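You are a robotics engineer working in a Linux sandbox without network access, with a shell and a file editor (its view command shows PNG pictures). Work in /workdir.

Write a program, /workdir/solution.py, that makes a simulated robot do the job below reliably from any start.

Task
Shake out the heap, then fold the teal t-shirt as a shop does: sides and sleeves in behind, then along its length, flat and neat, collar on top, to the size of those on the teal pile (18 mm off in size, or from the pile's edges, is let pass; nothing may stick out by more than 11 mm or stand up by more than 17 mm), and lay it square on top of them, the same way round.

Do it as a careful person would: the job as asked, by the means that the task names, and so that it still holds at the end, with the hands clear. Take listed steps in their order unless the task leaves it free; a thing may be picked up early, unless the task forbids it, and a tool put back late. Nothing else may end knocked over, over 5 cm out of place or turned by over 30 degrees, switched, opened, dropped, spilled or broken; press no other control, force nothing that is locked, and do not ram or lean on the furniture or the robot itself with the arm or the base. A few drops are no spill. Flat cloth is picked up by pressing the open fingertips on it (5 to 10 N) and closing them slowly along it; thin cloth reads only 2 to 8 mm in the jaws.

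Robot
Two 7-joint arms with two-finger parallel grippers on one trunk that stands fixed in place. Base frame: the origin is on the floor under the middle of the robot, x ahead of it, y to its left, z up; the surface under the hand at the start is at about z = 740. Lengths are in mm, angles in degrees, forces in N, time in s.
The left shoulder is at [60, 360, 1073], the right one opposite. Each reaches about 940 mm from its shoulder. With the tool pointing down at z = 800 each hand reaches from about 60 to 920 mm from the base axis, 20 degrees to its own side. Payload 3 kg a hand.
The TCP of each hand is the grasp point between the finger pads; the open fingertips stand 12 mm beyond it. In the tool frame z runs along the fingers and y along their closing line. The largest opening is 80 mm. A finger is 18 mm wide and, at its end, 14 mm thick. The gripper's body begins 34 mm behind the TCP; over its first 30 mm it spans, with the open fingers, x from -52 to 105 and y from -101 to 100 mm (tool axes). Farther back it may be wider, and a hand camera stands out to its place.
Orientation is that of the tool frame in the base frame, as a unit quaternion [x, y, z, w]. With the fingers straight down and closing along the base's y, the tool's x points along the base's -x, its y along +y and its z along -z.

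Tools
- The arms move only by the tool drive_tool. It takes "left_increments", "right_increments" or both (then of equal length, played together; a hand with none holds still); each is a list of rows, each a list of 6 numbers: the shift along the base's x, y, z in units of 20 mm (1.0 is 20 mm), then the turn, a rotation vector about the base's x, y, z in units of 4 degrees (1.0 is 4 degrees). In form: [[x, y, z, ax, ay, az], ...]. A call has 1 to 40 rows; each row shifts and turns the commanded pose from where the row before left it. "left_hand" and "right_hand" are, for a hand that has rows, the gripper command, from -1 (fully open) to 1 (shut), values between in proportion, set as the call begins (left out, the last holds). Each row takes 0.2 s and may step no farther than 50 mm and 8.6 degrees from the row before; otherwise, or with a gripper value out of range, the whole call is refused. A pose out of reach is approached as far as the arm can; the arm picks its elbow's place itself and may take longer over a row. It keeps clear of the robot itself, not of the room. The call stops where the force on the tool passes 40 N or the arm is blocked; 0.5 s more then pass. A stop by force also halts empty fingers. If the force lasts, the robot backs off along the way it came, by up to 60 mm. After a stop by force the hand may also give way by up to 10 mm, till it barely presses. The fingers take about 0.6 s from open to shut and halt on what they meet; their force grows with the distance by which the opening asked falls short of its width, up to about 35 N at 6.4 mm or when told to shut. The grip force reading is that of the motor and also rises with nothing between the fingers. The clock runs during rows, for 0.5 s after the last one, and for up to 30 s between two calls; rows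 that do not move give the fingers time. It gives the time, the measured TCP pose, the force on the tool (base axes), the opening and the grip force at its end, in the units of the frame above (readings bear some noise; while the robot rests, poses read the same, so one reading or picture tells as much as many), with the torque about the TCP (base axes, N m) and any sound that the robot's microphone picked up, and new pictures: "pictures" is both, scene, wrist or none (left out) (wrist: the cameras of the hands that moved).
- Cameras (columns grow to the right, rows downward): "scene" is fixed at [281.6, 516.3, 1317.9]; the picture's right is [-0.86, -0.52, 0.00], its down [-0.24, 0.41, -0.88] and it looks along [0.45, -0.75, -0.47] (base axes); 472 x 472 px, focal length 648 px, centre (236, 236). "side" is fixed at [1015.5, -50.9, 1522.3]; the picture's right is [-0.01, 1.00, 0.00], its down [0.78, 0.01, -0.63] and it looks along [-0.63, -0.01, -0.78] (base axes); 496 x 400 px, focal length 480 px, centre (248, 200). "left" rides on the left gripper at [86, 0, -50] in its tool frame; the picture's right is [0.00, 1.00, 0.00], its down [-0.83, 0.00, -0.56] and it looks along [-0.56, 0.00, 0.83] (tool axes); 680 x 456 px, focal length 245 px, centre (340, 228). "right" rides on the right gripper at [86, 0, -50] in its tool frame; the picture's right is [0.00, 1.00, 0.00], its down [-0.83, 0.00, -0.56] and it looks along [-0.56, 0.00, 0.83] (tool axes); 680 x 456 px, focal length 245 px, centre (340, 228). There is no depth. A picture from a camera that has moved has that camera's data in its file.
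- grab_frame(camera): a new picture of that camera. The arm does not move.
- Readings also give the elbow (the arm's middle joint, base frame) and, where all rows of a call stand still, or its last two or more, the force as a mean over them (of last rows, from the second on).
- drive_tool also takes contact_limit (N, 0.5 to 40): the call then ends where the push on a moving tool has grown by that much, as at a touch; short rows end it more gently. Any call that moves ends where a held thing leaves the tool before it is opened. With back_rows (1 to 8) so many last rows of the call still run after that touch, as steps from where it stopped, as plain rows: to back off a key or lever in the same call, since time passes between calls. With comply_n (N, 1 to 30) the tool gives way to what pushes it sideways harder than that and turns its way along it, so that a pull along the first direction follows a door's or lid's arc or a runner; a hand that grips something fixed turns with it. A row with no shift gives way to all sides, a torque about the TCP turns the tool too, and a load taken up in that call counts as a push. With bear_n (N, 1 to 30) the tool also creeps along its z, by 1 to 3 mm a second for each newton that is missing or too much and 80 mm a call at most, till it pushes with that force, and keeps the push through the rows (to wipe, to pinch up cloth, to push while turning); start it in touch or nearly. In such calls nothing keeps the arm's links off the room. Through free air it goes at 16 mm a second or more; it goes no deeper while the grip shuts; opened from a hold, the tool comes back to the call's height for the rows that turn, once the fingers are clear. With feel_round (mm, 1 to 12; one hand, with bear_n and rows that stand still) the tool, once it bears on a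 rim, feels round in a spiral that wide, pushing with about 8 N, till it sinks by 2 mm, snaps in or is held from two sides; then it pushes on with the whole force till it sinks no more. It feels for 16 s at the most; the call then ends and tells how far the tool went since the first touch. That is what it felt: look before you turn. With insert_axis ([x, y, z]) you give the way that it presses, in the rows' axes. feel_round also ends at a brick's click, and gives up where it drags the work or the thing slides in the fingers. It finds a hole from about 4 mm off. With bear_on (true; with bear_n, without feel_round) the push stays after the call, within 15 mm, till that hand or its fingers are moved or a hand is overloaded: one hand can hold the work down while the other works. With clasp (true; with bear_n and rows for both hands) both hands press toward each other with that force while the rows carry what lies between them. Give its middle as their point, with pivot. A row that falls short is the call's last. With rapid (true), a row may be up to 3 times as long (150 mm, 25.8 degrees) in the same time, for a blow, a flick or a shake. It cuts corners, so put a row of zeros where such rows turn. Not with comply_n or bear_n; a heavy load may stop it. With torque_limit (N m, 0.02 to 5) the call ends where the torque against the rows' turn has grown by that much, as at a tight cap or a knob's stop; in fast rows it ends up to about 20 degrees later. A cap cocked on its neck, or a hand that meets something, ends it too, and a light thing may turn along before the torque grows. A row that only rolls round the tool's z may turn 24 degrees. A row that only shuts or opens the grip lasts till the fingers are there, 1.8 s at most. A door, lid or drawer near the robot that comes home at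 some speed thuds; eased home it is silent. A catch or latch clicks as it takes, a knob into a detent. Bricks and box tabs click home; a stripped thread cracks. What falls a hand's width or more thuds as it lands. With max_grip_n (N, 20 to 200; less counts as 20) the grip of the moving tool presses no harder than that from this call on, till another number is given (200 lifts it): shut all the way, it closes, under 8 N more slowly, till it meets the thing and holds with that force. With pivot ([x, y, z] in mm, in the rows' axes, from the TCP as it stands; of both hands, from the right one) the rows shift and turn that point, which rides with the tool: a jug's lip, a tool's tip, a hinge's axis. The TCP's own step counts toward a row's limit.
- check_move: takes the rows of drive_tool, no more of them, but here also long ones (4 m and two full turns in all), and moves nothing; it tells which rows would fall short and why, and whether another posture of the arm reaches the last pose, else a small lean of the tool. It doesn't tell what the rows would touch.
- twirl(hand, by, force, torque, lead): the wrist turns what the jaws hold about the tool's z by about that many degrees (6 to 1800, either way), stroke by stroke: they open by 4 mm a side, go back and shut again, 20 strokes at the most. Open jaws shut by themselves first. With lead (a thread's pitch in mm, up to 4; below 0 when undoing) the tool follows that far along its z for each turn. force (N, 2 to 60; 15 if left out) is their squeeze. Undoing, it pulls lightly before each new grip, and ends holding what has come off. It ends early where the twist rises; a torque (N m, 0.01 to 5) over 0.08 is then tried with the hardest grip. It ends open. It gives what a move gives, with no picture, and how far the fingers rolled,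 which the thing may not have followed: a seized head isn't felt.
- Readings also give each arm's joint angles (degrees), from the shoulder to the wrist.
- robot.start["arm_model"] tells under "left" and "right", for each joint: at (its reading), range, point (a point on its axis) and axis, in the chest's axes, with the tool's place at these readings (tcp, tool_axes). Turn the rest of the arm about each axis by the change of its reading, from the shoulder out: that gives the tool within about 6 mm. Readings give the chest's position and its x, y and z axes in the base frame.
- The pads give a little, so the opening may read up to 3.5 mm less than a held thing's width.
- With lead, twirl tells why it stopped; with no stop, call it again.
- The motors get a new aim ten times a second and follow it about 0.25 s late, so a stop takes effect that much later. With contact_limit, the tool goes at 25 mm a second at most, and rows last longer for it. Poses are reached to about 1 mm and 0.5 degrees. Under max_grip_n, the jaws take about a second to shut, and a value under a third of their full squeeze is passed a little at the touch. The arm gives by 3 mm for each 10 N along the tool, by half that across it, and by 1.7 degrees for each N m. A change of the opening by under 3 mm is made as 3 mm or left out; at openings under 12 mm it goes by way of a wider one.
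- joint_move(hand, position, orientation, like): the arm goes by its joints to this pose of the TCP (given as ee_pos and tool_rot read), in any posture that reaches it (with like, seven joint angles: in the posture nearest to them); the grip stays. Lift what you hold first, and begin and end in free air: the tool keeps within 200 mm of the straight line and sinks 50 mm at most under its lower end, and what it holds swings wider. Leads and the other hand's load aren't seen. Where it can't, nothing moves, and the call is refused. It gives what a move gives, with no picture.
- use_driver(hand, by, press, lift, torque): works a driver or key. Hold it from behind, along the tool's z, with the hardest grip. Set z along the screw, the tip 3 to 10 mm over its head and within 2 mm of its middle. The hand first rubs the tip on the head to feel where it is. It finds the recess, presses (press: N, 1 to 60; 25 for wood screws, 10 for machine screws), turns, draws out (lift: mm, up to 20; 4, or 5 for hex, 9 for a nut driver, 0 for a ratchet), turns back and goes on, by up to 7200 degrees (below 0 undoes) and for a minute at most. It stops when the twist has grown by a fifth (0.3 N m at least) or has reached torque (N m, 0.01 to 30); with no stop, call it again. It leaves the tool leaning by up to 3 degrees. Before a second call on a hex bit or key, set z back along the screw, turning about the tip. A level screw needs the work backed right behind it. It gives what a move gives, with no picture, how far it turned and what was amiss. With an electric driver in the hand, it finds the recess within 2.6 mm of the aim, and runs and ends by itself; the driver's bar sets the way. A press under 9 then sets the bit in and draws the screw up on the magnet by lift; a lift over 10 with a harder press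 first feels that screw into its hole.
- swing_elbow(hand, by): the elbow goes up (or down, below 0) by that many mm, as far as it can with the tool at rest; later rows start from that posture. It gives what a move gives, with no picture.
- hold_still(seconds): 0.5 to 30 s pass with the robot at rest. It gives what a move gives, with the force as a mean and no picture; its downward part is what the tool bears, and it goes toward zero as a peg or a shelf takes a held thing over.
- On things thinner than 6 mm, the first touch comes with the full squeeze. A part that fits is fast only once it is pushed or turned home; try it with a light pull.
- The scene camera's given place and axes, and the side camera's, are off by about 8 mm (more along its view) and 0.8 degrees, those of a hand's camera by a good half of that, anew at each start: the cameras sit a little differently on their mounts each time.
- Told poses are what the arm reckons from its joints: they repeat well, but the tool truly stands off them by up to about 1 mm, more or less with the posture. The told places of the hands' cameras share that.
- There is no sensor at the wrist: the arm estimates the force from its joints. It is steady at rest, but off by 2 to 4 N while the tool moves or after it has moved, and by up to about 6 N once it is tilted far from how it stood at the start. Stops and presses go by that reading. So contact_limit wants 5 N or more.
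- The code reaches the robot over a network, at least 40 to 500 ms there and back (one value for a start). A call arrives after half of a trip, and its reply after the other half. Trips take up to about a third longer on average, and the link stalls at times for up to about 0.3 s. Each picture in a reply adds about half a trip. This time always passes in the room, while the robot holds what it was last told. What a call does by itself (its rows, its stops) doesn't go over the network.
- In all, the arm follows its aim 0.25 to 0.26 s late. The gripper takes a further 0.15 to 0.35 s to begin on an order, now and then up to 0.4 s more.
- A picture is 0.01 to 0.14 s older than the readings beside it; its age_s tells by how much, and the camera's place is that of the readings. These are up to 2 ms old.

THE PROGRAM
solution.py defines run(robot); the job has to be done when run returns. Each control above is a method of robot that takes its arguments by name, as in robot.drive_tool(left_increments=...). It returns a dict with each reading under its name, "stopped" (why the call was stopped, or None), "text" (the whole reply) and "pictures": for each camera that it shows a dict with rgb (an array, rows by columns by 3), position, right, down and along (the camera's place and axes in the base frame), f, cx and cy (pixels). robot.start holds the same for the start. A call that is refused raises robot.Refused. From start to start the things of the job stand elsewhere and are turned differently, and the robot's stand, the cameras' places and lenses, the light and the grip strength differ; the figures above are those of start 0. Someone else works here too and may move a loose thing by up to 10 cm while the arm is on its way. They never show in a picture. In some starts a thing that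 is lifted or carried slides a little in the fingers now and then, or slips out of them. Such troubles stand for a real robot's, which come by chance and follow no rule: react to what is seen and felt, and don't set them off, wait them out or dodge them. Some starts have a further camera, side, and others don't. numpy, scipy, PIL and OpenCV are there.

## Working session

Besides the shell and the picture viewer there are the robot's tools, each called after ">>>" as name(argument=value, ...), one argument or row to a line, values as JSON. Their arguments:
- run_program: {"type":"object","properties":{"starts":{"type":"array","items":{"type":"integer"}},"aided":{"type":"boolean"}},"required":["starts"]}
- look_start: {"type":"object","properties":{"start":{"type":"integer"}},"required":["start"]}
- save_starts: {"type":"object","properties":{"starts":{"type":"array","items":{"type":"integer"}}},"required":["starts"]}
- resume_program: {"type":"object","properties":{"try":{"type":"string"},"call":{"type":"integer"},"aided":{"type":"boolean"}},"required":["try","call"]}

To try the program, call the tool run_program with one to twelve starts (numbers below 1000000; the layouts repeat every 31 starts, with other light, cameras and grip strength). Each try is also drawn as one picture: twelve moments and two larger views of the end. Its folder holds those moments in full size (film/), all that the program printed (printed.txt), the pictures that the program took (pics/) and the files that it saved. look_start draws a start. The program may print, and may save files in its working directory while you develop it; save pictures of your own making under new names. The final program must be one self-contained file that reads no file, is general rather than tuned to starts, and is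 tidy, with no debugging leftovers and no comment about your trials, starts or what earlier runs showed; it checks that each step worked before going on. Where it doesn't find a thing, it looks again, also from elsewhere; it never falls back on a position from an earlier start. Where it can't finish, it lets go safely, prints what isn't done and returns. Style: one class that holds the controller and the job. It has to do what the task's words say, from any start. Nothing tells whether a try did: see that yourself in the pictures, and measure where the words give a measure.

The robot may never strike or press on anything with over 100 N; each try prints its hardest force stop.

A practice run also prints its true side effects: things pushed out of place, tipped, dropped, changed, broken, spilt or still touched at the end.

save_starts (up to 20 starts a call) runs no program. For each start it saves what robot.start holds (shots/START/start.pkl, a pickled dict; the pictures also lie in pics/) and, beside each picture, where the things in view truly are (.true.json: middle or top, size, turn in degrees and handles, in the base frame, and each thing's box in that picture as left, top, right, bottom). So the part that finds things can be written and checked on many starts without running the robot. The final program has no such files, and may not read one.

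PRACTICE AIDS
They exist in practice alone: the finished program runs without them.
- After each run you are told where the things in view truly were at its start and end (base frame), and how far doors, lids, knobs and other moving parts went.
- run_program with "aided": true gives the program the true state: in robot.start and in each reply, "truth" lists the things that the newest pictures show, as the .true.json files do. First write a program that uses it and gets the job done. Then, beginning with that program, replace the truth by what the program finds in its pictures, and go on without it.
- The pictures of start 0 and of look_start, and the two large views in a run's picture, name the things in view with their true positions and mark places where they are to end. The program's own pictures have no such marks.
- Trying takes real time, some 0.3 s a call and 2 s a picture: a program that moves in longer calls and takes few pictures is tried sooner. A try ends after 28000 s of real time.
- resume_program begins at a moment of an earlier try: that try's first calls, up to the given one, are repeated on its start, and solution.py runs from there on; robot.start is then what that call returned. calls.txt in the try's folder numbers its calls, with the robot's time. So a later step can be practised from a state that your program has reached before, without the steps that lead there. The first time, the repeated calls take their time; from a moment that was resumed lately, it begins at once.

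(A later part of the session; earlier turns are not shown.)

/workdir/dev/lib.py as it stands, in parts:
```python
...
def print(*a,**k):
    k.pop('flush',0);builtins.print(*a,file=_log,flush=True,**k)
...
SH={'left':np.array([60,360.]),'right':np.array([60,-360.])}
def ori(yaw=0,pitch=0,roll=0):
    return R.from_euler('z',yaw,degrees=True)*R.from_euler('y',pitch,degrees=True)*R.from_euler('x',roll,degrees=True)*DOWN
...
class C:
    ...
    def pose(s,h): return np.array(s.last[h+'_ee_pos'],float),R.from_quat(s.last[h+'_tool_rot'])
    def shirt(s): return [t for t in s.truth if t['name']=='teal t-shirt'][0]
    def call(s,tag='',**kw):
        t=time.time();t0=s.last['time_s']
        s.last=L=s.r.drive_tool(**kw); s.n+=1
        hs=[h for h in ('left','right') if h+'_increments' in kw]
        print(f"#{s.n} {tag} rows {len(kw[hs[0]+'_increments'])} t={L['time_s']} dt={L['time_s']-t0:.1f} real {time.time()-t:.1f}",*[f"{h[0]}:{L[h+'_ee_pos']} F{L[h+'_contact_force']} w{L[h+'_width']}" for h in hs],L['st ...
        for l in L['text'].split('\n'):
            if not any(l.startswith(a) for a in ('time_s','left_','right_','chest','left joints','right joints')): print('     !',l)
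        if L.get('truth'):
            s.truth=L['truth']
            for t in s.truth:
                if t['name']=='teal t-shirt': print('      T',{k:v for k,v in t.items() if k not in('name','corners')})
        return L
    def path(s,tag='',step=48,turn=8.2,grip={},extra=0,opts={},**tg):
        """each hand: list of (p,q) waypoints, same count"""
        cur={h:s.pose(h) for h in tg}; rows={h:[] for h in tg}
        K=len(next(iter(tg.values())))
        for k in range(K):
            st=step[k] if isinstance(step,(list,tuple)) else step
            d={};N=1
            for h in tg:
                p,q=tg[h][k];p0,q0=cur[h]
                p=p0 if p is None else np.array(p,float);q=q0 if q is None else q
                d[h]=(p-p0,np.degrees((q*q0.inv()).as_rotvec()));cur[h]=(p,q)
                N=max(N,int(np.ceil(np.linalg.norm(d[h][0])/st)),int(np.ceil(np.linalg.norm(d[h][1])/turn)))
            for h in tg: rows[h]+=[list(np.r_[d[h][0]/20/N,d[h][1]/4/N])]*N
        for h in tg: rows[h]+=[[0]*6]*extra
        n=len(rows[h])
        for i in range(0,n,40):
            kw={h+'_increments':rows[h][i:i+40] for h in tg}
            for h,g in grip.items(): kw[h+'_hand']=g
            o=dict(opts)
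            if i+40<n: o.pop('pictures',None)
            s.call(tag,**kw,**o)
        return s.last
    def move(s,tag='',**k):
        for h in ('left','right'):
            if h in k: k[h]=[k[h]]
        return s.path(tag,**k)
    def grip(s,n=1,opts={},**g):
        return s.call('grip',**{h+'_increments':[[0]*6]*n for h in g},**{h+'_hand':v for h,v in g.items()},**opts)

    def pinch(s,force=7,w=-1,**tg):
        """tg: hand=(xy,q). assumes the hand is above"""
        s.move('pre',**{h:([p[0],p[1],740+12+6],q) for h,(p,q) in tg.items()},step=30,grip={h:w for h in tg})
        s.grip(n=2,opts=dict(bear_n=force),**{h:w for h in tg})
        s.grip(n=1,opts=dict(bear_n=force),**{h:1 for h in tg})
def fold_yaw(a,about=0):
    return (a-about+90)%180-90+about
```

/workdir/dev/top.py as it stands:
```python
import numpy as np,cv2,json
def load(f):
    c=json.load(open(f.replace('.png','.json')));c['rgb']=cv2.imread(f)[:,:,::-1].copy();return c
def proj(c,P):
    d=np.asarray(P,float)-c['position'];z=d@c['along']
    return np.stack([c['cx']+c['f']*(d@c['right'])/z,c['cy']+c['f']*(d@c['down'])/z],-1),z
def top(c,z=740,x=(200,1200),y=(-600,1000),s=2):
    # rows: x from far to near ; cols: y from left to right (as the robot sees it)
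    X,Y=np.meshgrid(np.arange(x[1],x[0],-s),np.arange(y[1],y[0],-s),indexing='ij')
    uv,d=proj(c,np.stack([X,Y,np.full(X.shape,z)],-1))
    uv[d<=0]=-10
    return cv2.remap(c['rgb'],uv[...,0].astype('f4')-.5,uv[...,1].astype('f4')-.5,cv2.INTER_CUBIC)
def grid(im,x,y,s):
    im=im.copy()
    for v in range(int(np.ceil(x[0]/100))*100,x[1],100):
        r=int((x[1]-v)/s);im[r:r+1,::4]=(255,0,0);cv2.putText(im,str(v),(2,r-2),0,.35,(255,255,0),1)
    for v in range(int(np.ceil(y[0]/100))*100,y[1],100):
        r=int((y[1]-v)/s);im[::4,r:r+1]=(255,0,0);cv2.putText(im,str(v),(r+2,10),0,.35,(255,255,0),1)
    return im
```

View /tmp/m.png

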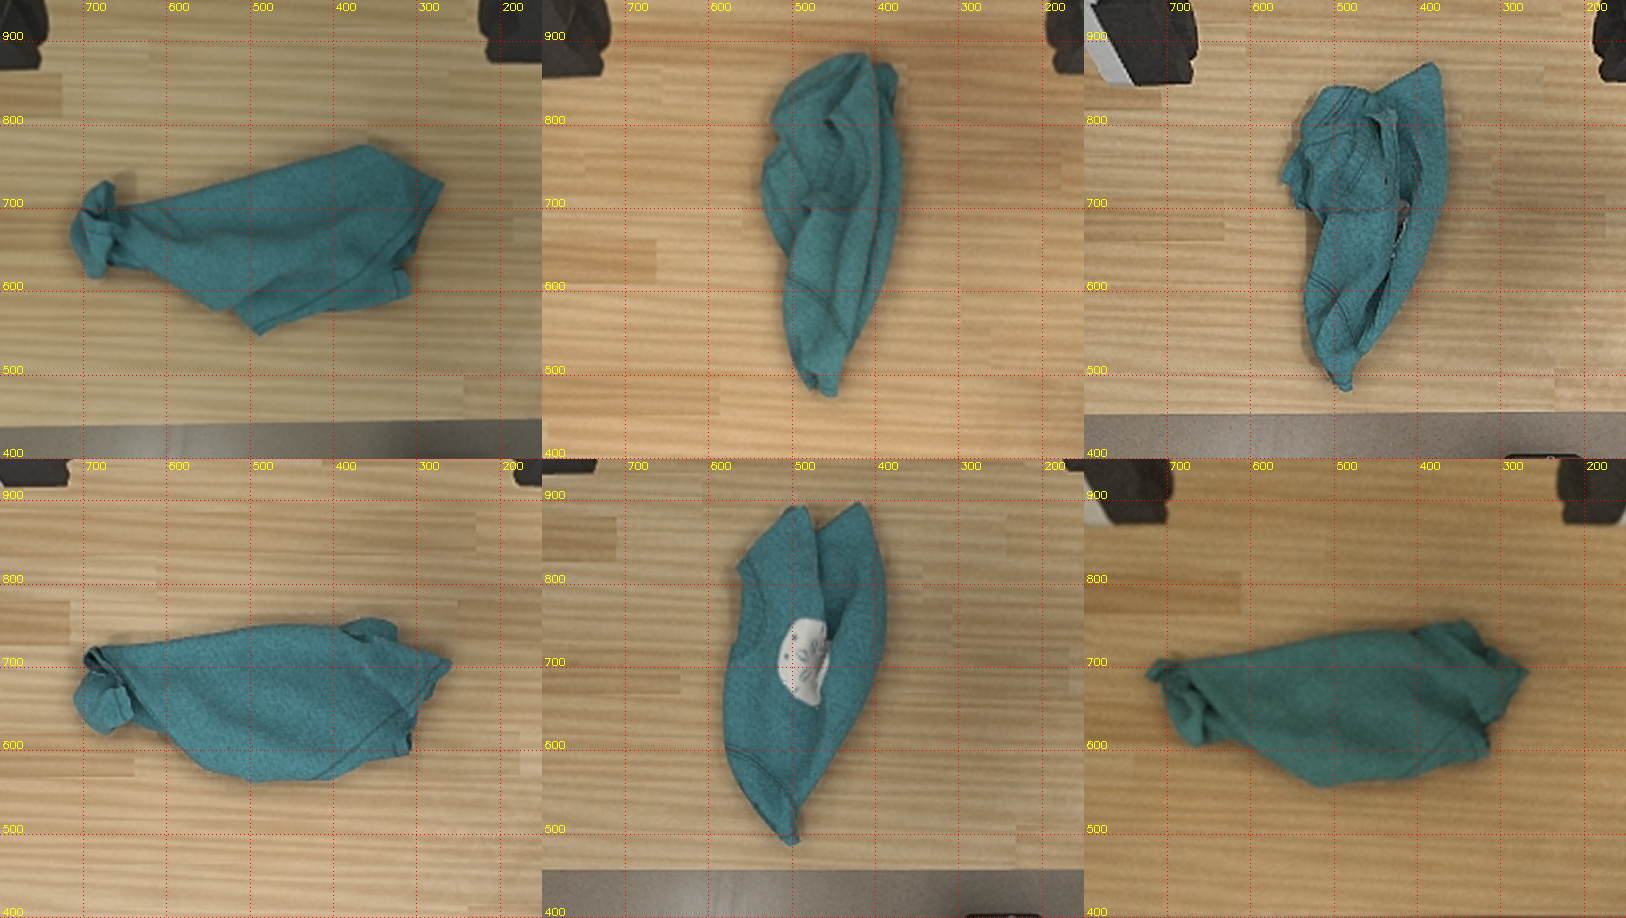

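View /workdir/runs/004_start1/film.png

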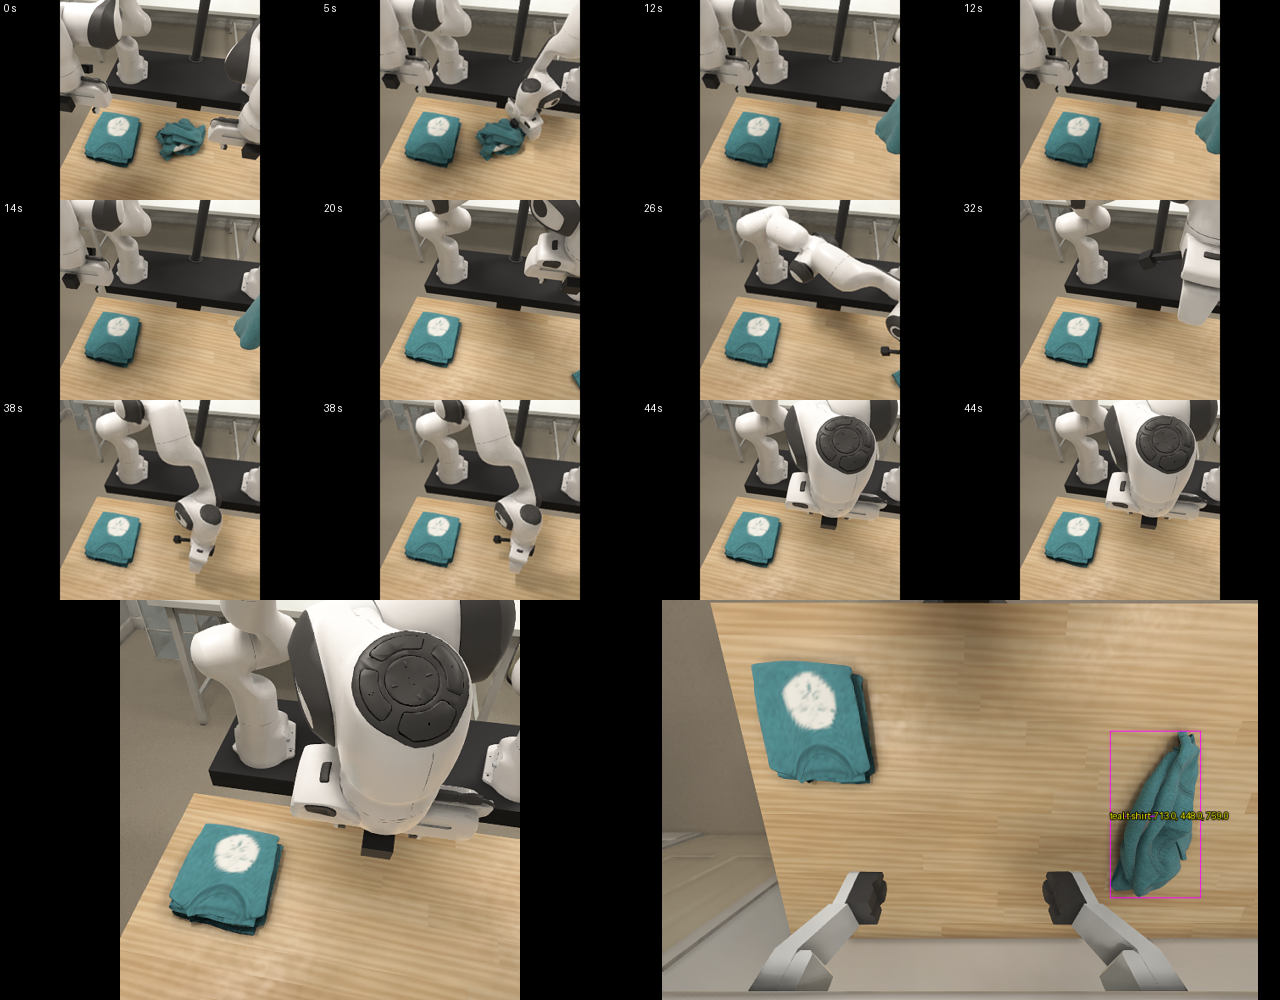

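```bash
cd /workdir; python3 - <<'E'
s=open('dev/lib.py').read()
a=s.index("    def path(");b=s.index("    def move(")
s=s[:a]+'''    def path(s,tag='',step=48,turn=7.5,grip={},extra=0,opts={},**tg):
        """each hand: list of (p,q) waypoints, same count"""
        cur={h:s.pose(h) for h in tg}; rows={h:[] for h in tg}
        K=len(next(iter(tg.values())))
        for k in range(K):
            st=step[k] if isinstance(step,(list,tuple)) else step
            d={};N=1
            for h in tg:
                p,q=tg[h][k];p0,q0=cur[h]
                p=p0 if p is None else np.array(p,float);q=q0 if q is None else q
                q=relax(h,p,q)
                d[h]=(p-p0,(q*q0.inv()).as_rotvec())
                N=max(N,int(np.ceil(np.linalg.norm(d[h][0])/st)),int(np.ceil(np.degrees(np.linalg.norm(d[h][1]))/turn)))
            while True:
                seg={}
                for h in tg:
                    p0,q0=cur[h];P=[(p0,q0)]
                    for i in range(1,N+1):
                        p=p0+d[h][0]*i/N;P.append((p,relax(h,p,R.from_rotvec(d[h][1]*i/N)*q0)))
                    seg[h]=P
                rr={h:[list(np.r_[(b[0]-a[0])/20,np.degrees((b[1]*a[1].inv()).as_rotvec())/4]) for a,b in zip(P,P[1:])] for h,P in seg.items()}
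                if max(np.linalg.norm(r[3:])*4 for h in tg for r in rr[h])<(25 if opts.get('rapid') else 8.5) or N>60: break
                N+=1
            for h in tg: rows[h]+=rr[h];cur[h]=seg[h][-1]
        for h in tg: rows[h]+=[[0]*6]*extra
        n=len(rows[h])
        for i in range(0,n,40):
            kw={h+'_increments':rows[h][i:i+40] for h in tg}
            for h,g in grip.items(): kw[h+'_hand']=g
            o=dict(opts)
            if i+40<n: o.pop('pictures',None)
            s.call(tag,**kw,**o)
        return s.last
'''+s[b:]
s+='''
def stretch(h,p,q):
    z=q.apply([0,0,1]);w=np.asarray(p)-207*z-np.r_[SH[h],1073]
    a=w@z
    return np.hypot(a,np.linalg.norm(w-a*z)-88)
def relax(h,p,q,lim=710):
    d=np.array(p[:2])-SH[h];d=d/np.linalg.norm(d);ax=np.array([d[1],-d[0],0])
    for a in np.arange(0,50,.5):
        r=R.from_rotvec(np.radians(a)*ax)*q
        if stretch(h,p,r)<=lim: return r
    return q
def az(h,p): d=np.array(p[:2])-SH[h];return np.degrees(np.arctan2(d[1],d[0]))
'''
s=s.replace("s.grip(n=2,opts=dict(bear_n=force),**{h:w for h in tg})\n        ","").replace("740+12+6","740+12+2")
s=s.replace("print('      T',{k:v for k,v in t.items() if k not in('name','corners')})","print('      T',*[[int(a) for a in p] for p in t['own_corners']],'n',[int(a) for a in t['neck']],t['lies_open'],t['top_z'],{k:v for k,v in t.items() if k not in('name','corners','own_corners','neck','lies_open','top_z','centre','box')} or '')")
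open('dev/lib.py','w').write(s)
E
cat > solution.py <<'E'
import sys; sys.path.insert(0,'/workdir/dev')
from lib import *
def run(robot):
    c=C(robot); k=int(os.getcwd().split('start')[-1])
    print(time.strftime('%X'))
    T=c.shirt(); m=np.array(T['centre'][:2]); cs=np.array(T['corners'])[:,:2]; A=np.array(T['own_corners'][3][:2])
    tip=cs[np.argmin(np.linalg.norm(cs-A,axis=1))]
    d=(tip-m)/np.linalg.norm(tip-m); p=tip-d*22
    yaw=fold_yaw(np.degrees(np.arctan2(d[1],d[0])))
    c.path('over',left=[([*p,850],ori(yaw))],right=[([500,-250,1100],ori(0))])
    c.pinch(left=(p,None))
    X=580
    c.path('lift',left=[([*p,900],None),([X,100,1290],ori(yaw))])
    c.path('lay',left=[([X,30,1230],None),([X,520,800],ori(yaw))],right=[([500,-250,1100],ori(0,10)),([X-20,-20,1100],ori(0,20))],opts=dict(pictures='wrist'))
    T=c.shirt(); oc=np.array(T['own_corners'])[:,:2]
    which=[1,2,0][(k//31)%3]
    Cc=oc[which]; m=np.array(T['centre'][:2]); d=(Cc-m)/np.linalg.norm(Cc-m); p=Cc-d*15
    yr=fold_yaw(np.degrees(np.arctan2(d[1],d[0])),az('right',p))
    c.move('over',right=([*p,850],ori(yr)),opts=dict(pictures='wrist'))
    c.pinch(right=(p,None))
    D={1:520,2:470,0:320}[which]
    Y=150
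    c.path('lift',left=[([X,520,900],None),([X,Y+D/2-30,1200],ori(yaw))],right=[([*p,850],None),([X,Y-D/2+30,1200],ori(yr))])
    for i in range(6):
        c.move('stretch',left=(c.pose('left')[0]+[0,10,0],None),right=(c.pose('right')[0]-[0,10,0],None),extra=2)
        if c.last['right_contact_force'][1]-c.last['left_contact_force'][1]>8: break
    c.call('shake',left_increments=[[0,0,-4,0,0,0],[0,0,4,0,0,0]]*2,right_increments=[[0,0,-4,0,0,0],[0,0,4,0,0,0]]*2,rapid=True,pictures='both')
    yl=c.pose('left')[0][1]-10;y2=c.pose('right')[0][1]+10
    c.path('lay',left=[([830,yl,1100],ori(yaw)),([480,yl,765],ori(yaw))],right=[([830,y2,1100],ori(yr)),([480,y2,765],ori(yr))])
    c.grip(left=-1,right=-1)
    c.path('look',left=[([480,yl,870],None),([680,250,1200],ori(0,20))],right=[([480,y2,870],None),([500,-200,1100],ori(0,20))],opts=dict(pictures='wrist'))
    print(time.strftime('%X'))
E
```

```text
(no output)
```

>>> run_program(
  starts=[1,32,63,15,46,77,12,43,74],
  aided=true,
)

```text
start 1: the program ran to its end; ended at 43 s after 17 calls; force stops 0; side effects: none; picture: runs/005_start1/film.png
truly, at the start (base frame, mm): teal t-shirt middle [431.0, -31.0, 770.0], its own corners (two of the hem, then the upper outer ends) [[354.0, -8.0, 742.0], [419.0, -59.0, 745.0], [416.0, -116.0, 741.0], [379.0, 60.0, 741.0]], the middle of its top edge [529.0, -60.0, 749.0], 18% lying open; folded teal t-shirt middle [476.0, -321.0, 771.0], turned -90.0 degrees; folded teal t-shirt middle [485.0, -317.0, 750.0], turned -92.0 degrees
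truly, at the end (base frame, mm): teal t-shirt middle [569.0, 219.0, 748.0], its own corners (two of the hem, then the upper outer ends) [[634.0, 178.0, 742.0], [460.0, -3.0, 744.0], [761.0, 44.0, 747.0], [484.0, 402.0, 753.0]], the middle of its top edge [710.0, 317.0, 752.0], 58% lying open; folded teal t-shirt middle [476.0, -321.0, 771.0], turned -90.0 degrees; folded teal t-shirt middle [485.0, -317.0, 750.0], turned -92.0 degrees

start 32: the program ran to its end; ended at 48 s after 17 calls; force stops 0; side effects: none; picture: runs/005_start32/film.png
truly, at the start (base frame, mm): teal t-shirt middle [431.0, -31.0, 770.0], its own corners (two of the hem, then the upper outer ends) [[354.0, -8.0, 742.0], [419.0, -59.0, 745.0], [416.0, -116.0, 741.0], [379.0, 60.0, 741.0]], the middle of its top edge [529.0, -59.0, 749.0], 18% lying open; folded teal t-shirt middle [476.0, -321.0, 771.0], turned -90.0 degrees; folded teal t-shirt middle [485.0, -317.0, 750.0], turned -92.0 degrees
truly, at the end (base frame, mm): teal t-shirt middle [511.0, 137.0, 753.0], its own corners (two of the hem, then the upper outer ends) [[664.0, 156.0, 742.0], [469.0, -95.0, 742.0], [473.0, -87.0, 766.0], [485.0, 378.0, 751.0]], the middle of its top edge [613.0, 155.0, 747.0], 35% lying open; folded teal t-shirt middle [476.0, -321.0, 771.0], turned -90.0 degrees; folded teal t-shirt middle [485.0, -317.0, 750.0], turned -92.0 degrees

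start 63: the program ran to its end; ended at 40 s after 14 calls; force stops 0; side effects: none; picture: runs/005_start63/film.png
truly, at the start (base frame, mm): teal t-shirt middle [431.0, -31.0, 770.0], its own corners (two of the hem, then the upper outer ends) [[354.0, -8.0, 742.0], [419.0, -59.0, 745.0], [416.0, -116.0, 741.0], [379.0, 60.0, 741.0]], the middle of its top edge [529.0, -60.0, 749.0], 18% lying open; folded teal t-shirt middle [476.0, -321.0, 771.0], turned -90.0 degrees; folded teal t-shirt middle [485.0, -317.0, 750.0], turned -92.0 degrees
truly, at the end (base frame, mm): teal t-shirt middle [489.0, 34.0, 758.0], its own corners (two of the hem, then the upper outer ends) [[498.0, 13.0, 759.0], [567.0, -141.0, 746.0], [609.0, -55.0, 744.0], [480.0, 261.0, 746.0]], the middle of its top edge [502.0, 14.0, 752.0], 26% lying open; folded teal t-shirt middle [476.0, -321.0, 771.0], turned -90.0 degrees; folded teal t-shirt middle [485.0, -317.0, 750.0], turned -92.0 degrees

start 15: the program ran to its end; ended at 46 s after 16 calls; force stops 0; side effects: none; picture: runs/005_start15/film.png
truly, at the start (base frame, mm): teal t-shirt middle [546.0, -63.0, 770.0], its own corners (two of the hem, then the upper outer ends) [[474.0, -29.0, 742.0], [530.0, -89.0, 745.0], [519.0, -145.0, 741.0], [508.0, 35.0, 741.0]], the middle of its top edge [639.0, -105.0, 749.0], 17% lying open; folded teal t-shirt middle [582.0, -354.0, 771.0], turned -91.0 degrees; folded teal t-shirt middle [591.0, -352.0, 750.0], turned -94.0 degrees
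truly, at the end (base frame, mm): teal t-shirt middle [569.0, 167.0, 746.0], its own corners (two of the hem, then the upper outer ends) [[604.0, 140.0, 742.0], [460.0, -111.0, 744.0], [799.0, 46.0, 747.0], [471.0, 381.0, 753.0]], the middle of its top edge [709.0, 306.0, 742.0], 70% lying open; folded teal t-shirt middle [582.0, -354.0, 771.0], turned -91.0 degrees; folded teal t-shirt middle [591.0, -352.0, 750.0], turned -94.0 degrees

start 46: the program ran to its end; ended at 44 s after 16 calls; force stops 0; side effects: none; picture: runs/005_start46/film.png
truly, at the start (base frame, mm): teal t-shirt middle [546.0, -63.0, 770.0], its own corners (two of the hem, then the upper outer ends) [[474.0, -29.0, 742.0], [530.0, -89.0, 745.0], [519.0, -145.0, 741.0], [508.0, 35.0, 741.0]], the middle of its top edge [639.0, -105.0, 749.0], 17% lying open; folded teal t-shirt middle [582.0, -354.0, 771.0], turned -91.0 degrees; folded teal t-shirt middle [591.0, -352.0, 750.0], turned -94.0 degrees
truly, at the end (base frame, mm): teal t-shirt middle [517.0, 134.0, 749.0], its own corners (two of the hem, then the upper outer ends) [[690.0, 174.0, 744.0], [525.0, -89.0, 742.0], [472.0, -84.0, 761.0], [487.0, 370.0, 751.0]], the middle of its top edge [619.0, 151.0, 746.0], 46% lying open; folded teal t-shirt middle [582.0, -354.0, 771.0], turned -91.0 degrees; folded teal t-shirt middle [591.0, -352.0, 750.0], turned -94.0 degrees

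start 77: the program ran to its end; ended at 37 s after 14 calls; force stops 0; side effects: none; picture: runs/005_start77/film.png
truly, at the start (base frame, mm): teal t-shirt middle [546.0, -63.0, 770.0], its own corners (two of the hem, then the upper outer ends) [[474.0, -29.0, 742.0], [530.0, -89.0, 745.0], [519.0, -145.0, 741.0], [508.0, 35.0, 741.0]], the middle of its top edge [639.0, -105.0, 749.0], 17% lying open; folded teal t-shirt middle [582.0, -354.0, 771.0], turned -91.0 degrees; folded teal t-shirt middle [591.0, -352.0, 750.0], turned -94.0 degrees
truly, at the end (base frame, mm): teal t-shirt middle [508.0, 55.0, 756.0], its own corners (two of the hem, then the upper outer ends) [[629.0, 139.0, 743.0], [610.0, -100.0, 745.0], [648.0, -26.0, 748.0], [487.0, 263.0, 750.0]], the middle of its top edge [529.0, 26.0, 771.0], 33% lying open; folded teal t-shirt middle [582.0, -354.0, 771.0], turned -91.0 degrees; folded teal t-shirt middle [591.0, -352.0, 750.0], turned -94.0 degrees

start 12: the program ran to its end; ended at 47 s after 17 calls; force stops 1, the hardest at 40 N; side effects: none; picture: runs/005_start12/film.png
truly, at the start (base frame, mm): teal t-shirt middle [683.0, -41.0, 770.0], its own corners (two of the hem, then the upper outer ends) [[614.0, 1.0, 742.0], [663.0, -66.0, 745.0], [646.0, -120.0, 741.0], [655.0, 60.0, 741.0]], the middle of its top edge [770.0, -94.0, 749.0], 18% lying open; folded teal t-shirt middle [612.0, -330.0, 771.0], turned -83.0 degrees; folded teal t-shirt middle [624.0, -320.0, 750.0], turned -86.0 degrees
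truly, at the end (base frame, mm): teal t-shirt middle [577.0, 211.0, 747.0], its own corners (two of the hem, then the upper outer ends) [[618.0, 170.0, 742.0], [440.0, -51.0, 722.0], [795.0, 64.0, 747.0], [488.0, 401.0, 754.0]], the middle of its top edge [715.0, 335.0, 743.0], 64% lying open; folded teal t-shirt middle [612.0, -330.0, 771.0], turned -83.0 degrees; folded teal t-shirt middle [624.0, -320.0, 750.0], turned -86.0 degrees

start 43: the program ran to its end; ended at 48 s after 19 calls; force stops 0; side effects: none; picture: runs/005_start43/film.png
truly, at the start (base frame, mm): teal t-shirt middle [683.0, -41.0, 770.0], its own corners (two of the hem, then the upper outer ends) [[614.0, 1.0, 742.0], [663.0, -65.0, 745.0], [646.0, -120.0, 741.0], [655.0, 60.0, 741.0]], the middle of its top edge [770.0, -93.0, 749.0], 18% lying open; folded teal t-shirt middle [612.0, -330.0, 771.0], turned -83.0 degrees; folded teal t-shirt middle [624.0, -320.0, 750.0], turned -86.0 degrees
truly, at the end (base frame, mm): teal t-shirt middle [666.0, 391.0, 760.0], its own corners (two of the hem, then the upper outer ends) [[773.0, 394.0, 795.0], [590.0, 433.0, 742.0], [638.0, 350.0, 741.0], [494.0, 408.0, 741.0]], the middle of its top edge [731.0, 414.0, 779.0], 21% lying open; folded teal t-shirt middle [612.0, -330.0, 771.0], turned -83.0 degrees; folded teal t-shirt middle [624.0, -320.0, 750.0], turned -86.0 degrees

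start 74: the program ran to its end; ended at 41 s after 14 calls; force stops 0; side effects: none; picture: runs/005_start74/film.png
truly, at the start (base frame, mm): teal t-shirt middle [683.0, -41.0, 770.0], its own corners (two of the hem, then the upper outer ends) [[614.0, 1.0, 742.0], [663.0, -66.0, 745.0], [646.0, -120.0, 741.0], [655.0, 60.0, 741.0]], the middle of its top edge [770.0, -94.0, 749.0], 18% lying open; folded teal t-shirt middle [612.0, -330.0, 771.0], turned -83.0 degrees; folded teal t-shirt middle [624.0, -320.0, 750.0], turned -86.0 degrees
truly, at the end (base frame, mm): teal t-shirt middle [510.0, 30.0, 757.0], its own corners (two of the hem, then the upper outer ends) [[485.0, 22.0, 742.0], [570.0, -124.0, 742.0], [585.0, -54.0, 741.0], [484.0, 264.0, 757.0]], the middle of its top edge [546.0, 54.0, 743.0], 31% lying open; folded teal t-shirt middle [612.0, -330.0, 771.0], turned -83.0 degrees; folded teal t-shirt middle [624.0, -320.0, 750.0], turned -86.0 degrees
```

```bash
cd /workdir; cat runs/005_start1/log.txt; grep -h "^..:..:..$" runs/005*/log.txt | tr '\n' ' '; cat > dev/tops.py <<'E'
import sys; sys.path.insert(0,'/workdir/dev')
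from top import *
import glob
def tops(files,cols,x=(400,1000),y=(-150,450),s=1.4,z=745):
    ims=[]
    for f in files:
        im=grid(top(load(f),z,x,y,s),x,y,s);cv2.putText(im,f.replace('runs/','').replace('pics/',''),(30,30),0,.45,(255,255,255),1);ims.append(im)
    while len(ims)%cols: ims.append(0*ims[0])
    cv2.imwrite('/tmp/m.png',np.vstack([np.hstack(ims[k:k+cols]) for k in range(0,len(ims),cols)])[:,:,::-1])
E
python3 - <<E
import sys; sys.path.insert(0,'/workdir/dev')
from tops import *
tops([sorted(glob.glob(f'runs/005_start{i}/pics/*left.png'))[-1] for i in (1, 32, 63, 15, 46, 77, 12, 43, 74)],3)
E
```

```text
00:19:57
#1 over rows 7 t=2.1 dt=2.1 real 1.9 l:[356.0, 52.3, 849.6] F[0.9, 1.7, 1.9] w80.0 r:[499.9, -249.8, 1099.7] F[0.4, -2.7, 1.3] w80.0 
      T [354, -8, 742] [419, -59, 745] [416, -116, 741] [379, 60, 741] n [529, -60, 749] 0.18 828.0 
#2 pre rows 4 t=3.7 dt=1.6 real 8.0 l:[356.7, 50.8, 754.6] F[-0.9, 2.2, 1.3] w80.0 
      T [354, -8, 742] [419, -59, 745] [416, -116, 741] [380, 60, 741] n [529, -60, 749] 0.18 828.0 
#3 grip rows 1 t=6.5 dt=2.8 real 39.2 l:[357.8, 51.1, 754.0] F[-0.4, 1.3, 6.5] w4.4 
      T [353, -9, 742] [418, -60, 744] [416, -117, 741] [366, 43, 746] n [530, -59, 749] 0.16 828.0 
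#4 lift rows 14 t=10.0 dt=3.5 real 71.3 l:[579.0, 100.7, 1288.2] F[-0.7, 1.1, -0.4] w4.4 
      T [650, 148, 1013] [545, 52, 825] [586, 77, 836] [587, 93, 1280] n [689, 97, 1060] 0.12 1305.0 
#5 lay rows 16 t=14.0 dt=4.0 real 50.8 l:[579.9, 518.4, 800.0] F[-1.2, 0.2, 1.4] w4.4 r:[559.5, -21.2, 1100.3] F[2.0, -1.8, 2.7] w80.0 
      T [610, 318, 742] [541, 64, 751] [576, 101, 741] [588, 511, 792] n [614, 334, 750] 0.33 818.0 
#6 over rows 12 t=17.4 dt=3.4 real 31.7 r:[543.6, 78.8, 849.1] F[1.2, -0.8, 0.8] w80.0 
      T [610, 318, 742] [541, 64, 751] [576, 101, 741] [588, 512, 791] n [614, 334, 750] 0.32 817.0 
#7 pre rows 4 t=19.0 dt=1.6 real 16.2 r:[543.7, 78.7, 754.2] F[0.0, -2.3, 2.0] w80.0 
      T [610, 318, 742] [541, 59, 748] [576, 101, 741] [588, 512, 792] n [614, 334, 750] 0.32 817.0 
#8 grip rows 1 t=22.2 dt=3.2 real 30.4 r:[544.6, 78.7, 752.3] F[0.7, -3.3, 7.6] w4.6 
      T [610, 318, 742] [543, 72, 754] [560, 108, 741] [588, 512, 792] n [614, 334, 750] 0.31 817.0 
#9 lift rows 12 t=25.3 dt=3.1 real 27.4 l:[580.4, 379.2, 1199.3] F[0.1, 1.1, -0.7] w4.4 r:[579.2, -79.4, 1197.5] F[0.2, -0.4, 0.4] w4.6 
      T [574, 161, 986] [578, -86, 1199] [598, 50, 872] [589, 371, 1192] n [606, 318, 958] 0.15 1219.0 
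#10 stretch rows 3 t=26.6 dt=1.3 real 10.8 l:[580.1, 389.6, 1200.4] F[-1.3, 0.5, 0.9] w4.4 r:[579.1, -89.8, 1197.6] F[1.0, 2.0, -1.2] w4.6 
      T [570, 163, 1002] [578, -96, 1199] [593, 52, 882] [588, 382, 1193] n [610, 318, 963] 0.15 1219.0 
#11 stretch rows 3 t=27.9 dt=1.3 real 9.3 l:[580.5, 398.9, 1199.8] F[-0.4, -1.4, 0.2] w4.4 r:[579.5, -99.2, 1197.3] F[1.6, 1.9, 1.0] w4.6 
      T [571, 161, 1014] [579, -105, 1199] [593, 55, 889] [589, 391, 1192] n [614, 313, 967] 0.14 1219.0 
#12 stretch rows 3 t=29.3 dt=1.4 real 9.8 l:[580.1, 408.5, 1199.6] F[-0.6, -2.7, 0.0] w4.4 r:[579.3, -108.9, 1197.3] F[1.4, 3.0, -0.9] w4.6 
      T [580, 160, 1022] [578, -115, 1199] [594, 59, 898] [588, 401, 1192] n [616, 305, 974] 0.13 1219.0 
#13 stretch rows 3 t=30.6 dt=1.3 real 9.8 l:[580.2, 417.3, 1199.4] F[-0.4, -5.2, 1.4] w4.4 r:[579.2, -117.7, 1197.7] F[0.2, 5.5, -0.4] w4.6 
      T [584, 159, 1031] [578, -124, 1199] [598, 61, 908] [588, 409, 1192] n [615, 299, 980] 0.13 1219.0 
#14 shake rows 4 t=32.1 dt=1.5 real 14.2 l:[581.6, 417.2, 1197.2] F[0.2, -5.2, -2.1] w4.4 r:[580.3, -118.1, 1195.5] F[0.6, 4.2, -0.3] w4.6 
      T [578, 161, 1027] [579, -124, 1197] [601, 57, 903] [590, 409, 1190] n [610, 303, 975] 0.13 1215.0 
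#15 lay rows 17 t=36.7 dt=4.6 real 40.0 l:[478.8, 408.5, 768.3] F[-0.4, -1.8, 0.0] w4.1 r:[479.3, -108.3, 767.2] F[1.0, 0.6, 1.4] w4.4 
      T [624, 153, 742] [478, -114, 769] [782, 49, 745] [488, 400, 760] n [705, 306, 757] 0.62 787.0 
#16 grip rows 1 t=38.6 dt=1.9 real 15.3 l:[478.8, 408.5, 767.1] F[-0.4, 0.7, 0.6] w80.0 r:[479.1, -110.0, 766.5] F[1.9, -2.3, -1.8] w80.0 
      T [634, 178, 742] [460, -3, 744] [761, 44, 747] [484, 403, 753] n [710, 317, 752] 0.58 781.0 
#17 look rows 15 t=42.5 dt=3.9 real 6.2 l:[680.8, 250.7, 1200.2] F[-0.5, 1.3, -0.3] w80.0 r:[500.7, -200.7, 1100.7] F[1.6, -2.8, 0.5] w80.0 
      T [634, 178, 742] [460, -3, 744] [761, 44, 747] [484, 402, 753] n [710, 317, 752] 0.58 781.0 
00:26:30
00:19:57 00:26:30 00:20:03 00:26:15 00:20:41 00:26:54 00:20:41 00:27:13 00:20:05 00:27:12 00:19:57 00:26:41 00:20:48 00:27:05 00:20:06 00:26:55 00:20:01 00:26:40 
```

View /tmp/m.png

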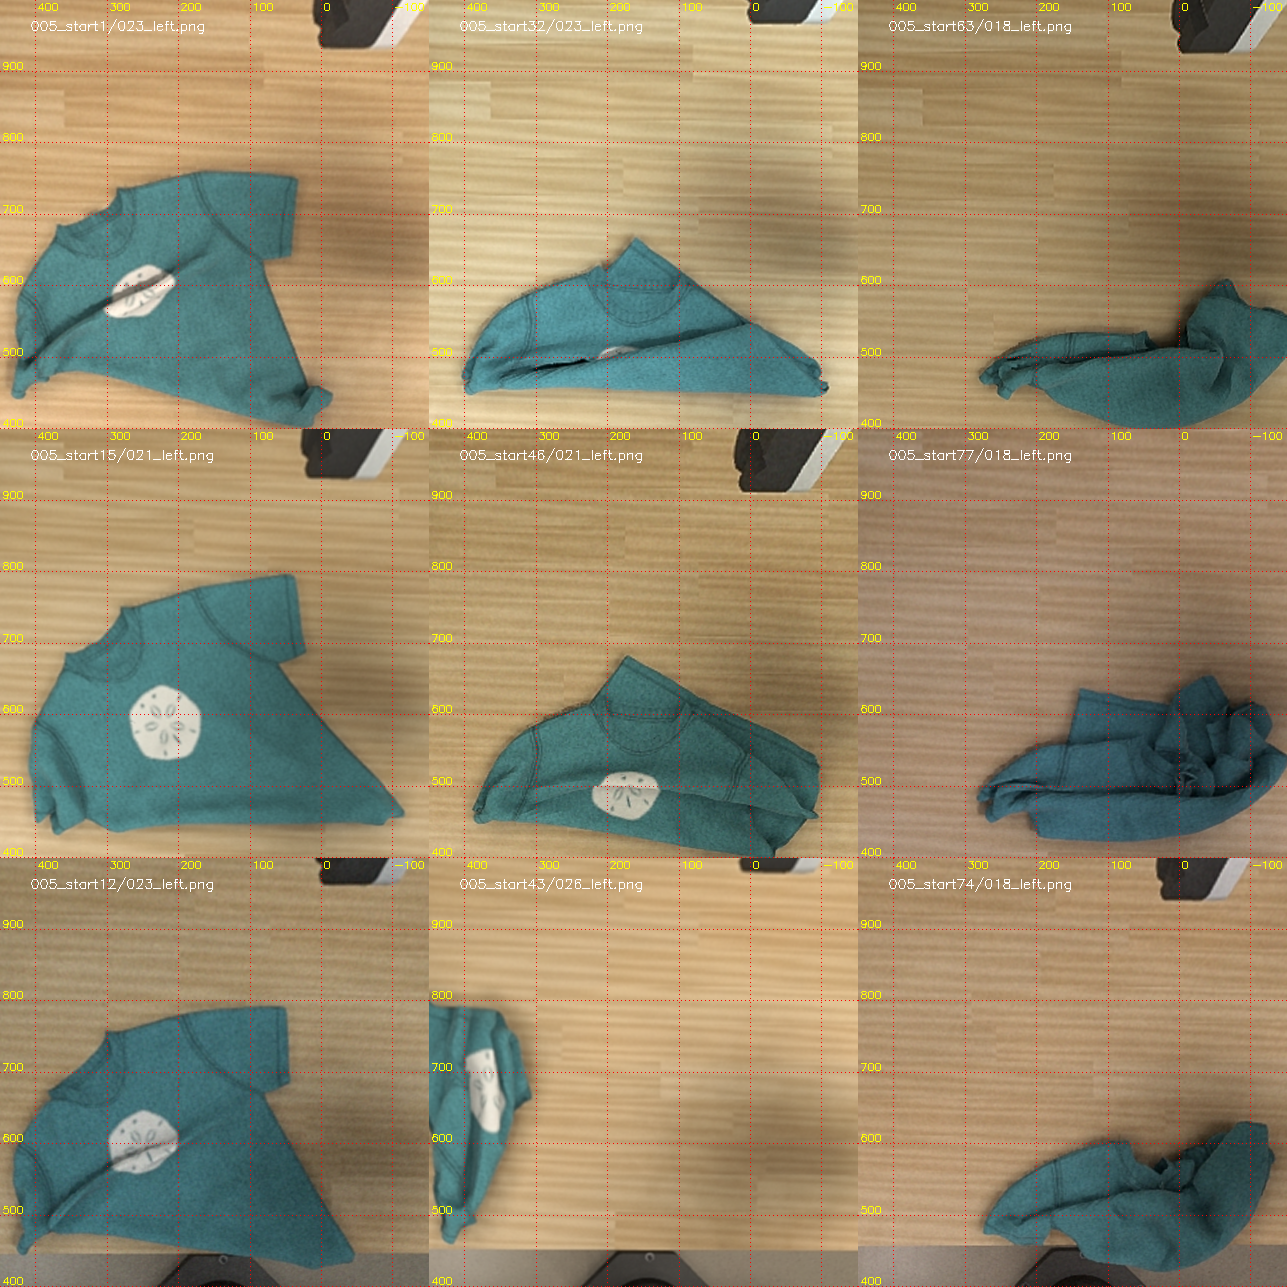

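```bash
cd /workdir; python3 - <<E
import sys; sys.path.insert(0,'/workdir/dev')
from tops import *
tops(['runs/005_start15/pics/021_left.png'],1,(420,830),(-140,440),.5,744)
E
grep -B1 -A1 "40 N\|force" runs/005_start12/log.txt | cut -c1-250 | head; grep -A1 "^#[3-8] " runs/005_start43/log.txt | cut -c1-200
```

```text
      T [596, 293, 742] [506, 60, 744] [592, 71, 741] [588, 507, 792] n [651, 288, 742] 0.4 818.0 
#8 grip rows 1 t=22.9 dt=2.6 real 22.6 r:[511.2, 75.5, 752.0] F[-0.8, 0.8, 1.2] w2.8 stopped in row 1 (right hand): the force on the tool passed its limit at 40 N (the readings are from after the stop); the commanded pose is now the measured one
     ! stops so far: 1, the hardest at 40 N
     ! stopped in row 1 (right hand): the force on the tool passed its limit at 40 N (the readings are from after the stop); the commanded pose is now the measured one
      T [596, 293, 742] [509, 67, 748] [592, 71, 741] [588, 507, 791] n [651, 288, 742] 0.39 818.0 
#9 lift rows 12 t=26.3 dt=3.4 real 27.7 l:[580.1, 379.0, 1199.9] F[0.1, -0.7, -0.8] w4.2 r:[580.5, -79.8, 1199.7] F[-1.1, 2.2, -2.0] w2.8 
     ! stops so far: 1, the hardest at 40 N
      T [582, 170, 989] [578, -88, 1196] [620, 61, 859] [588, 366, 1190] n [602, 325, 953] 0.17 1217.0 
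#10 stretch rows 3 t=27.9 dt=1.6 real 11.2 l:[579.9, 388.8, 1199.2] F[-0.1, -1.6, -0.6] w4.2 r:[580.8, -89.4, 1199.7] F[-1.4, 3.4, -0.7] w2.8 
     ! stops so far: 1, the hardest at 40 N
#3 grip rows 1 t=6.4 dt=2.6 real 39.0 l:[632.3, 57.6, 754.3] F[-0.3, 1.8, 7.2] w3.9 
      T [612, 0, 742] [663, -65, 744] [646, -120, 741] [640, 45, 741] n [771, -93, 749] 0.17 828.0 
#4 lift rows 13 t=9.6 dt=3.2 real 61.9 l:[578.5, 100.7, 1286.9] F[-0.1, 0.1, -1.6] w3.9 
      T [644, 125, 1008] [529, 56, 826] [589, 80, 834] [586, 88, 1273] n [663, 72, 1051] 0.12 1304.0 
#5 lay rows 16 t=14.2 dt=4.6 real 55.0 l:[580.4, 518.8, 800.9] F[-0.4, 0.5, -0.7] w3.9 r:[560.0, -21.1, 1100.5] F[-0.6, -1.4, 0.7] w80.1 
      T [612, 302, 741] [523, 73, 742] [595, 87, 743] [588, 506, 787] n [636, 310, 742] 0.35 820.0 
#6 over rows 13 t=17.6 dt=3.4 real 30.5 r:[593.5, 102.4, 849.7] F[-0.9, 0.6, 0.6] w80.1 
      T [612, 302, 741] [523, 73, 742] [595, 87, 743] [588, 505, 786] n [636, 310, 742] 0.35 819.0 
#7 pre rows 4 t=19.2 dt=1.6 real 14.7 r:[594.4, 102.4, 756.5] F[-2.6, -1.2, 5.7] w80.1 
      T [612, 302, 741] [524, 73, 742] [595, 86, 742] [588, 505, 786] n [636, 310, 742] 0.35 819.0 
#8 grip rows 1 t=24.8 dt=5.6 real 58.0 r:[594.6, 102.9, 756.5] F[-3.6, -0.1, 7.4] w6.7 
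      T [612, 303, 741] [562, 75, 742] [598, 92, 746] [588, 505, 786] n [636, 310, 742] 0.33 819.0 
```

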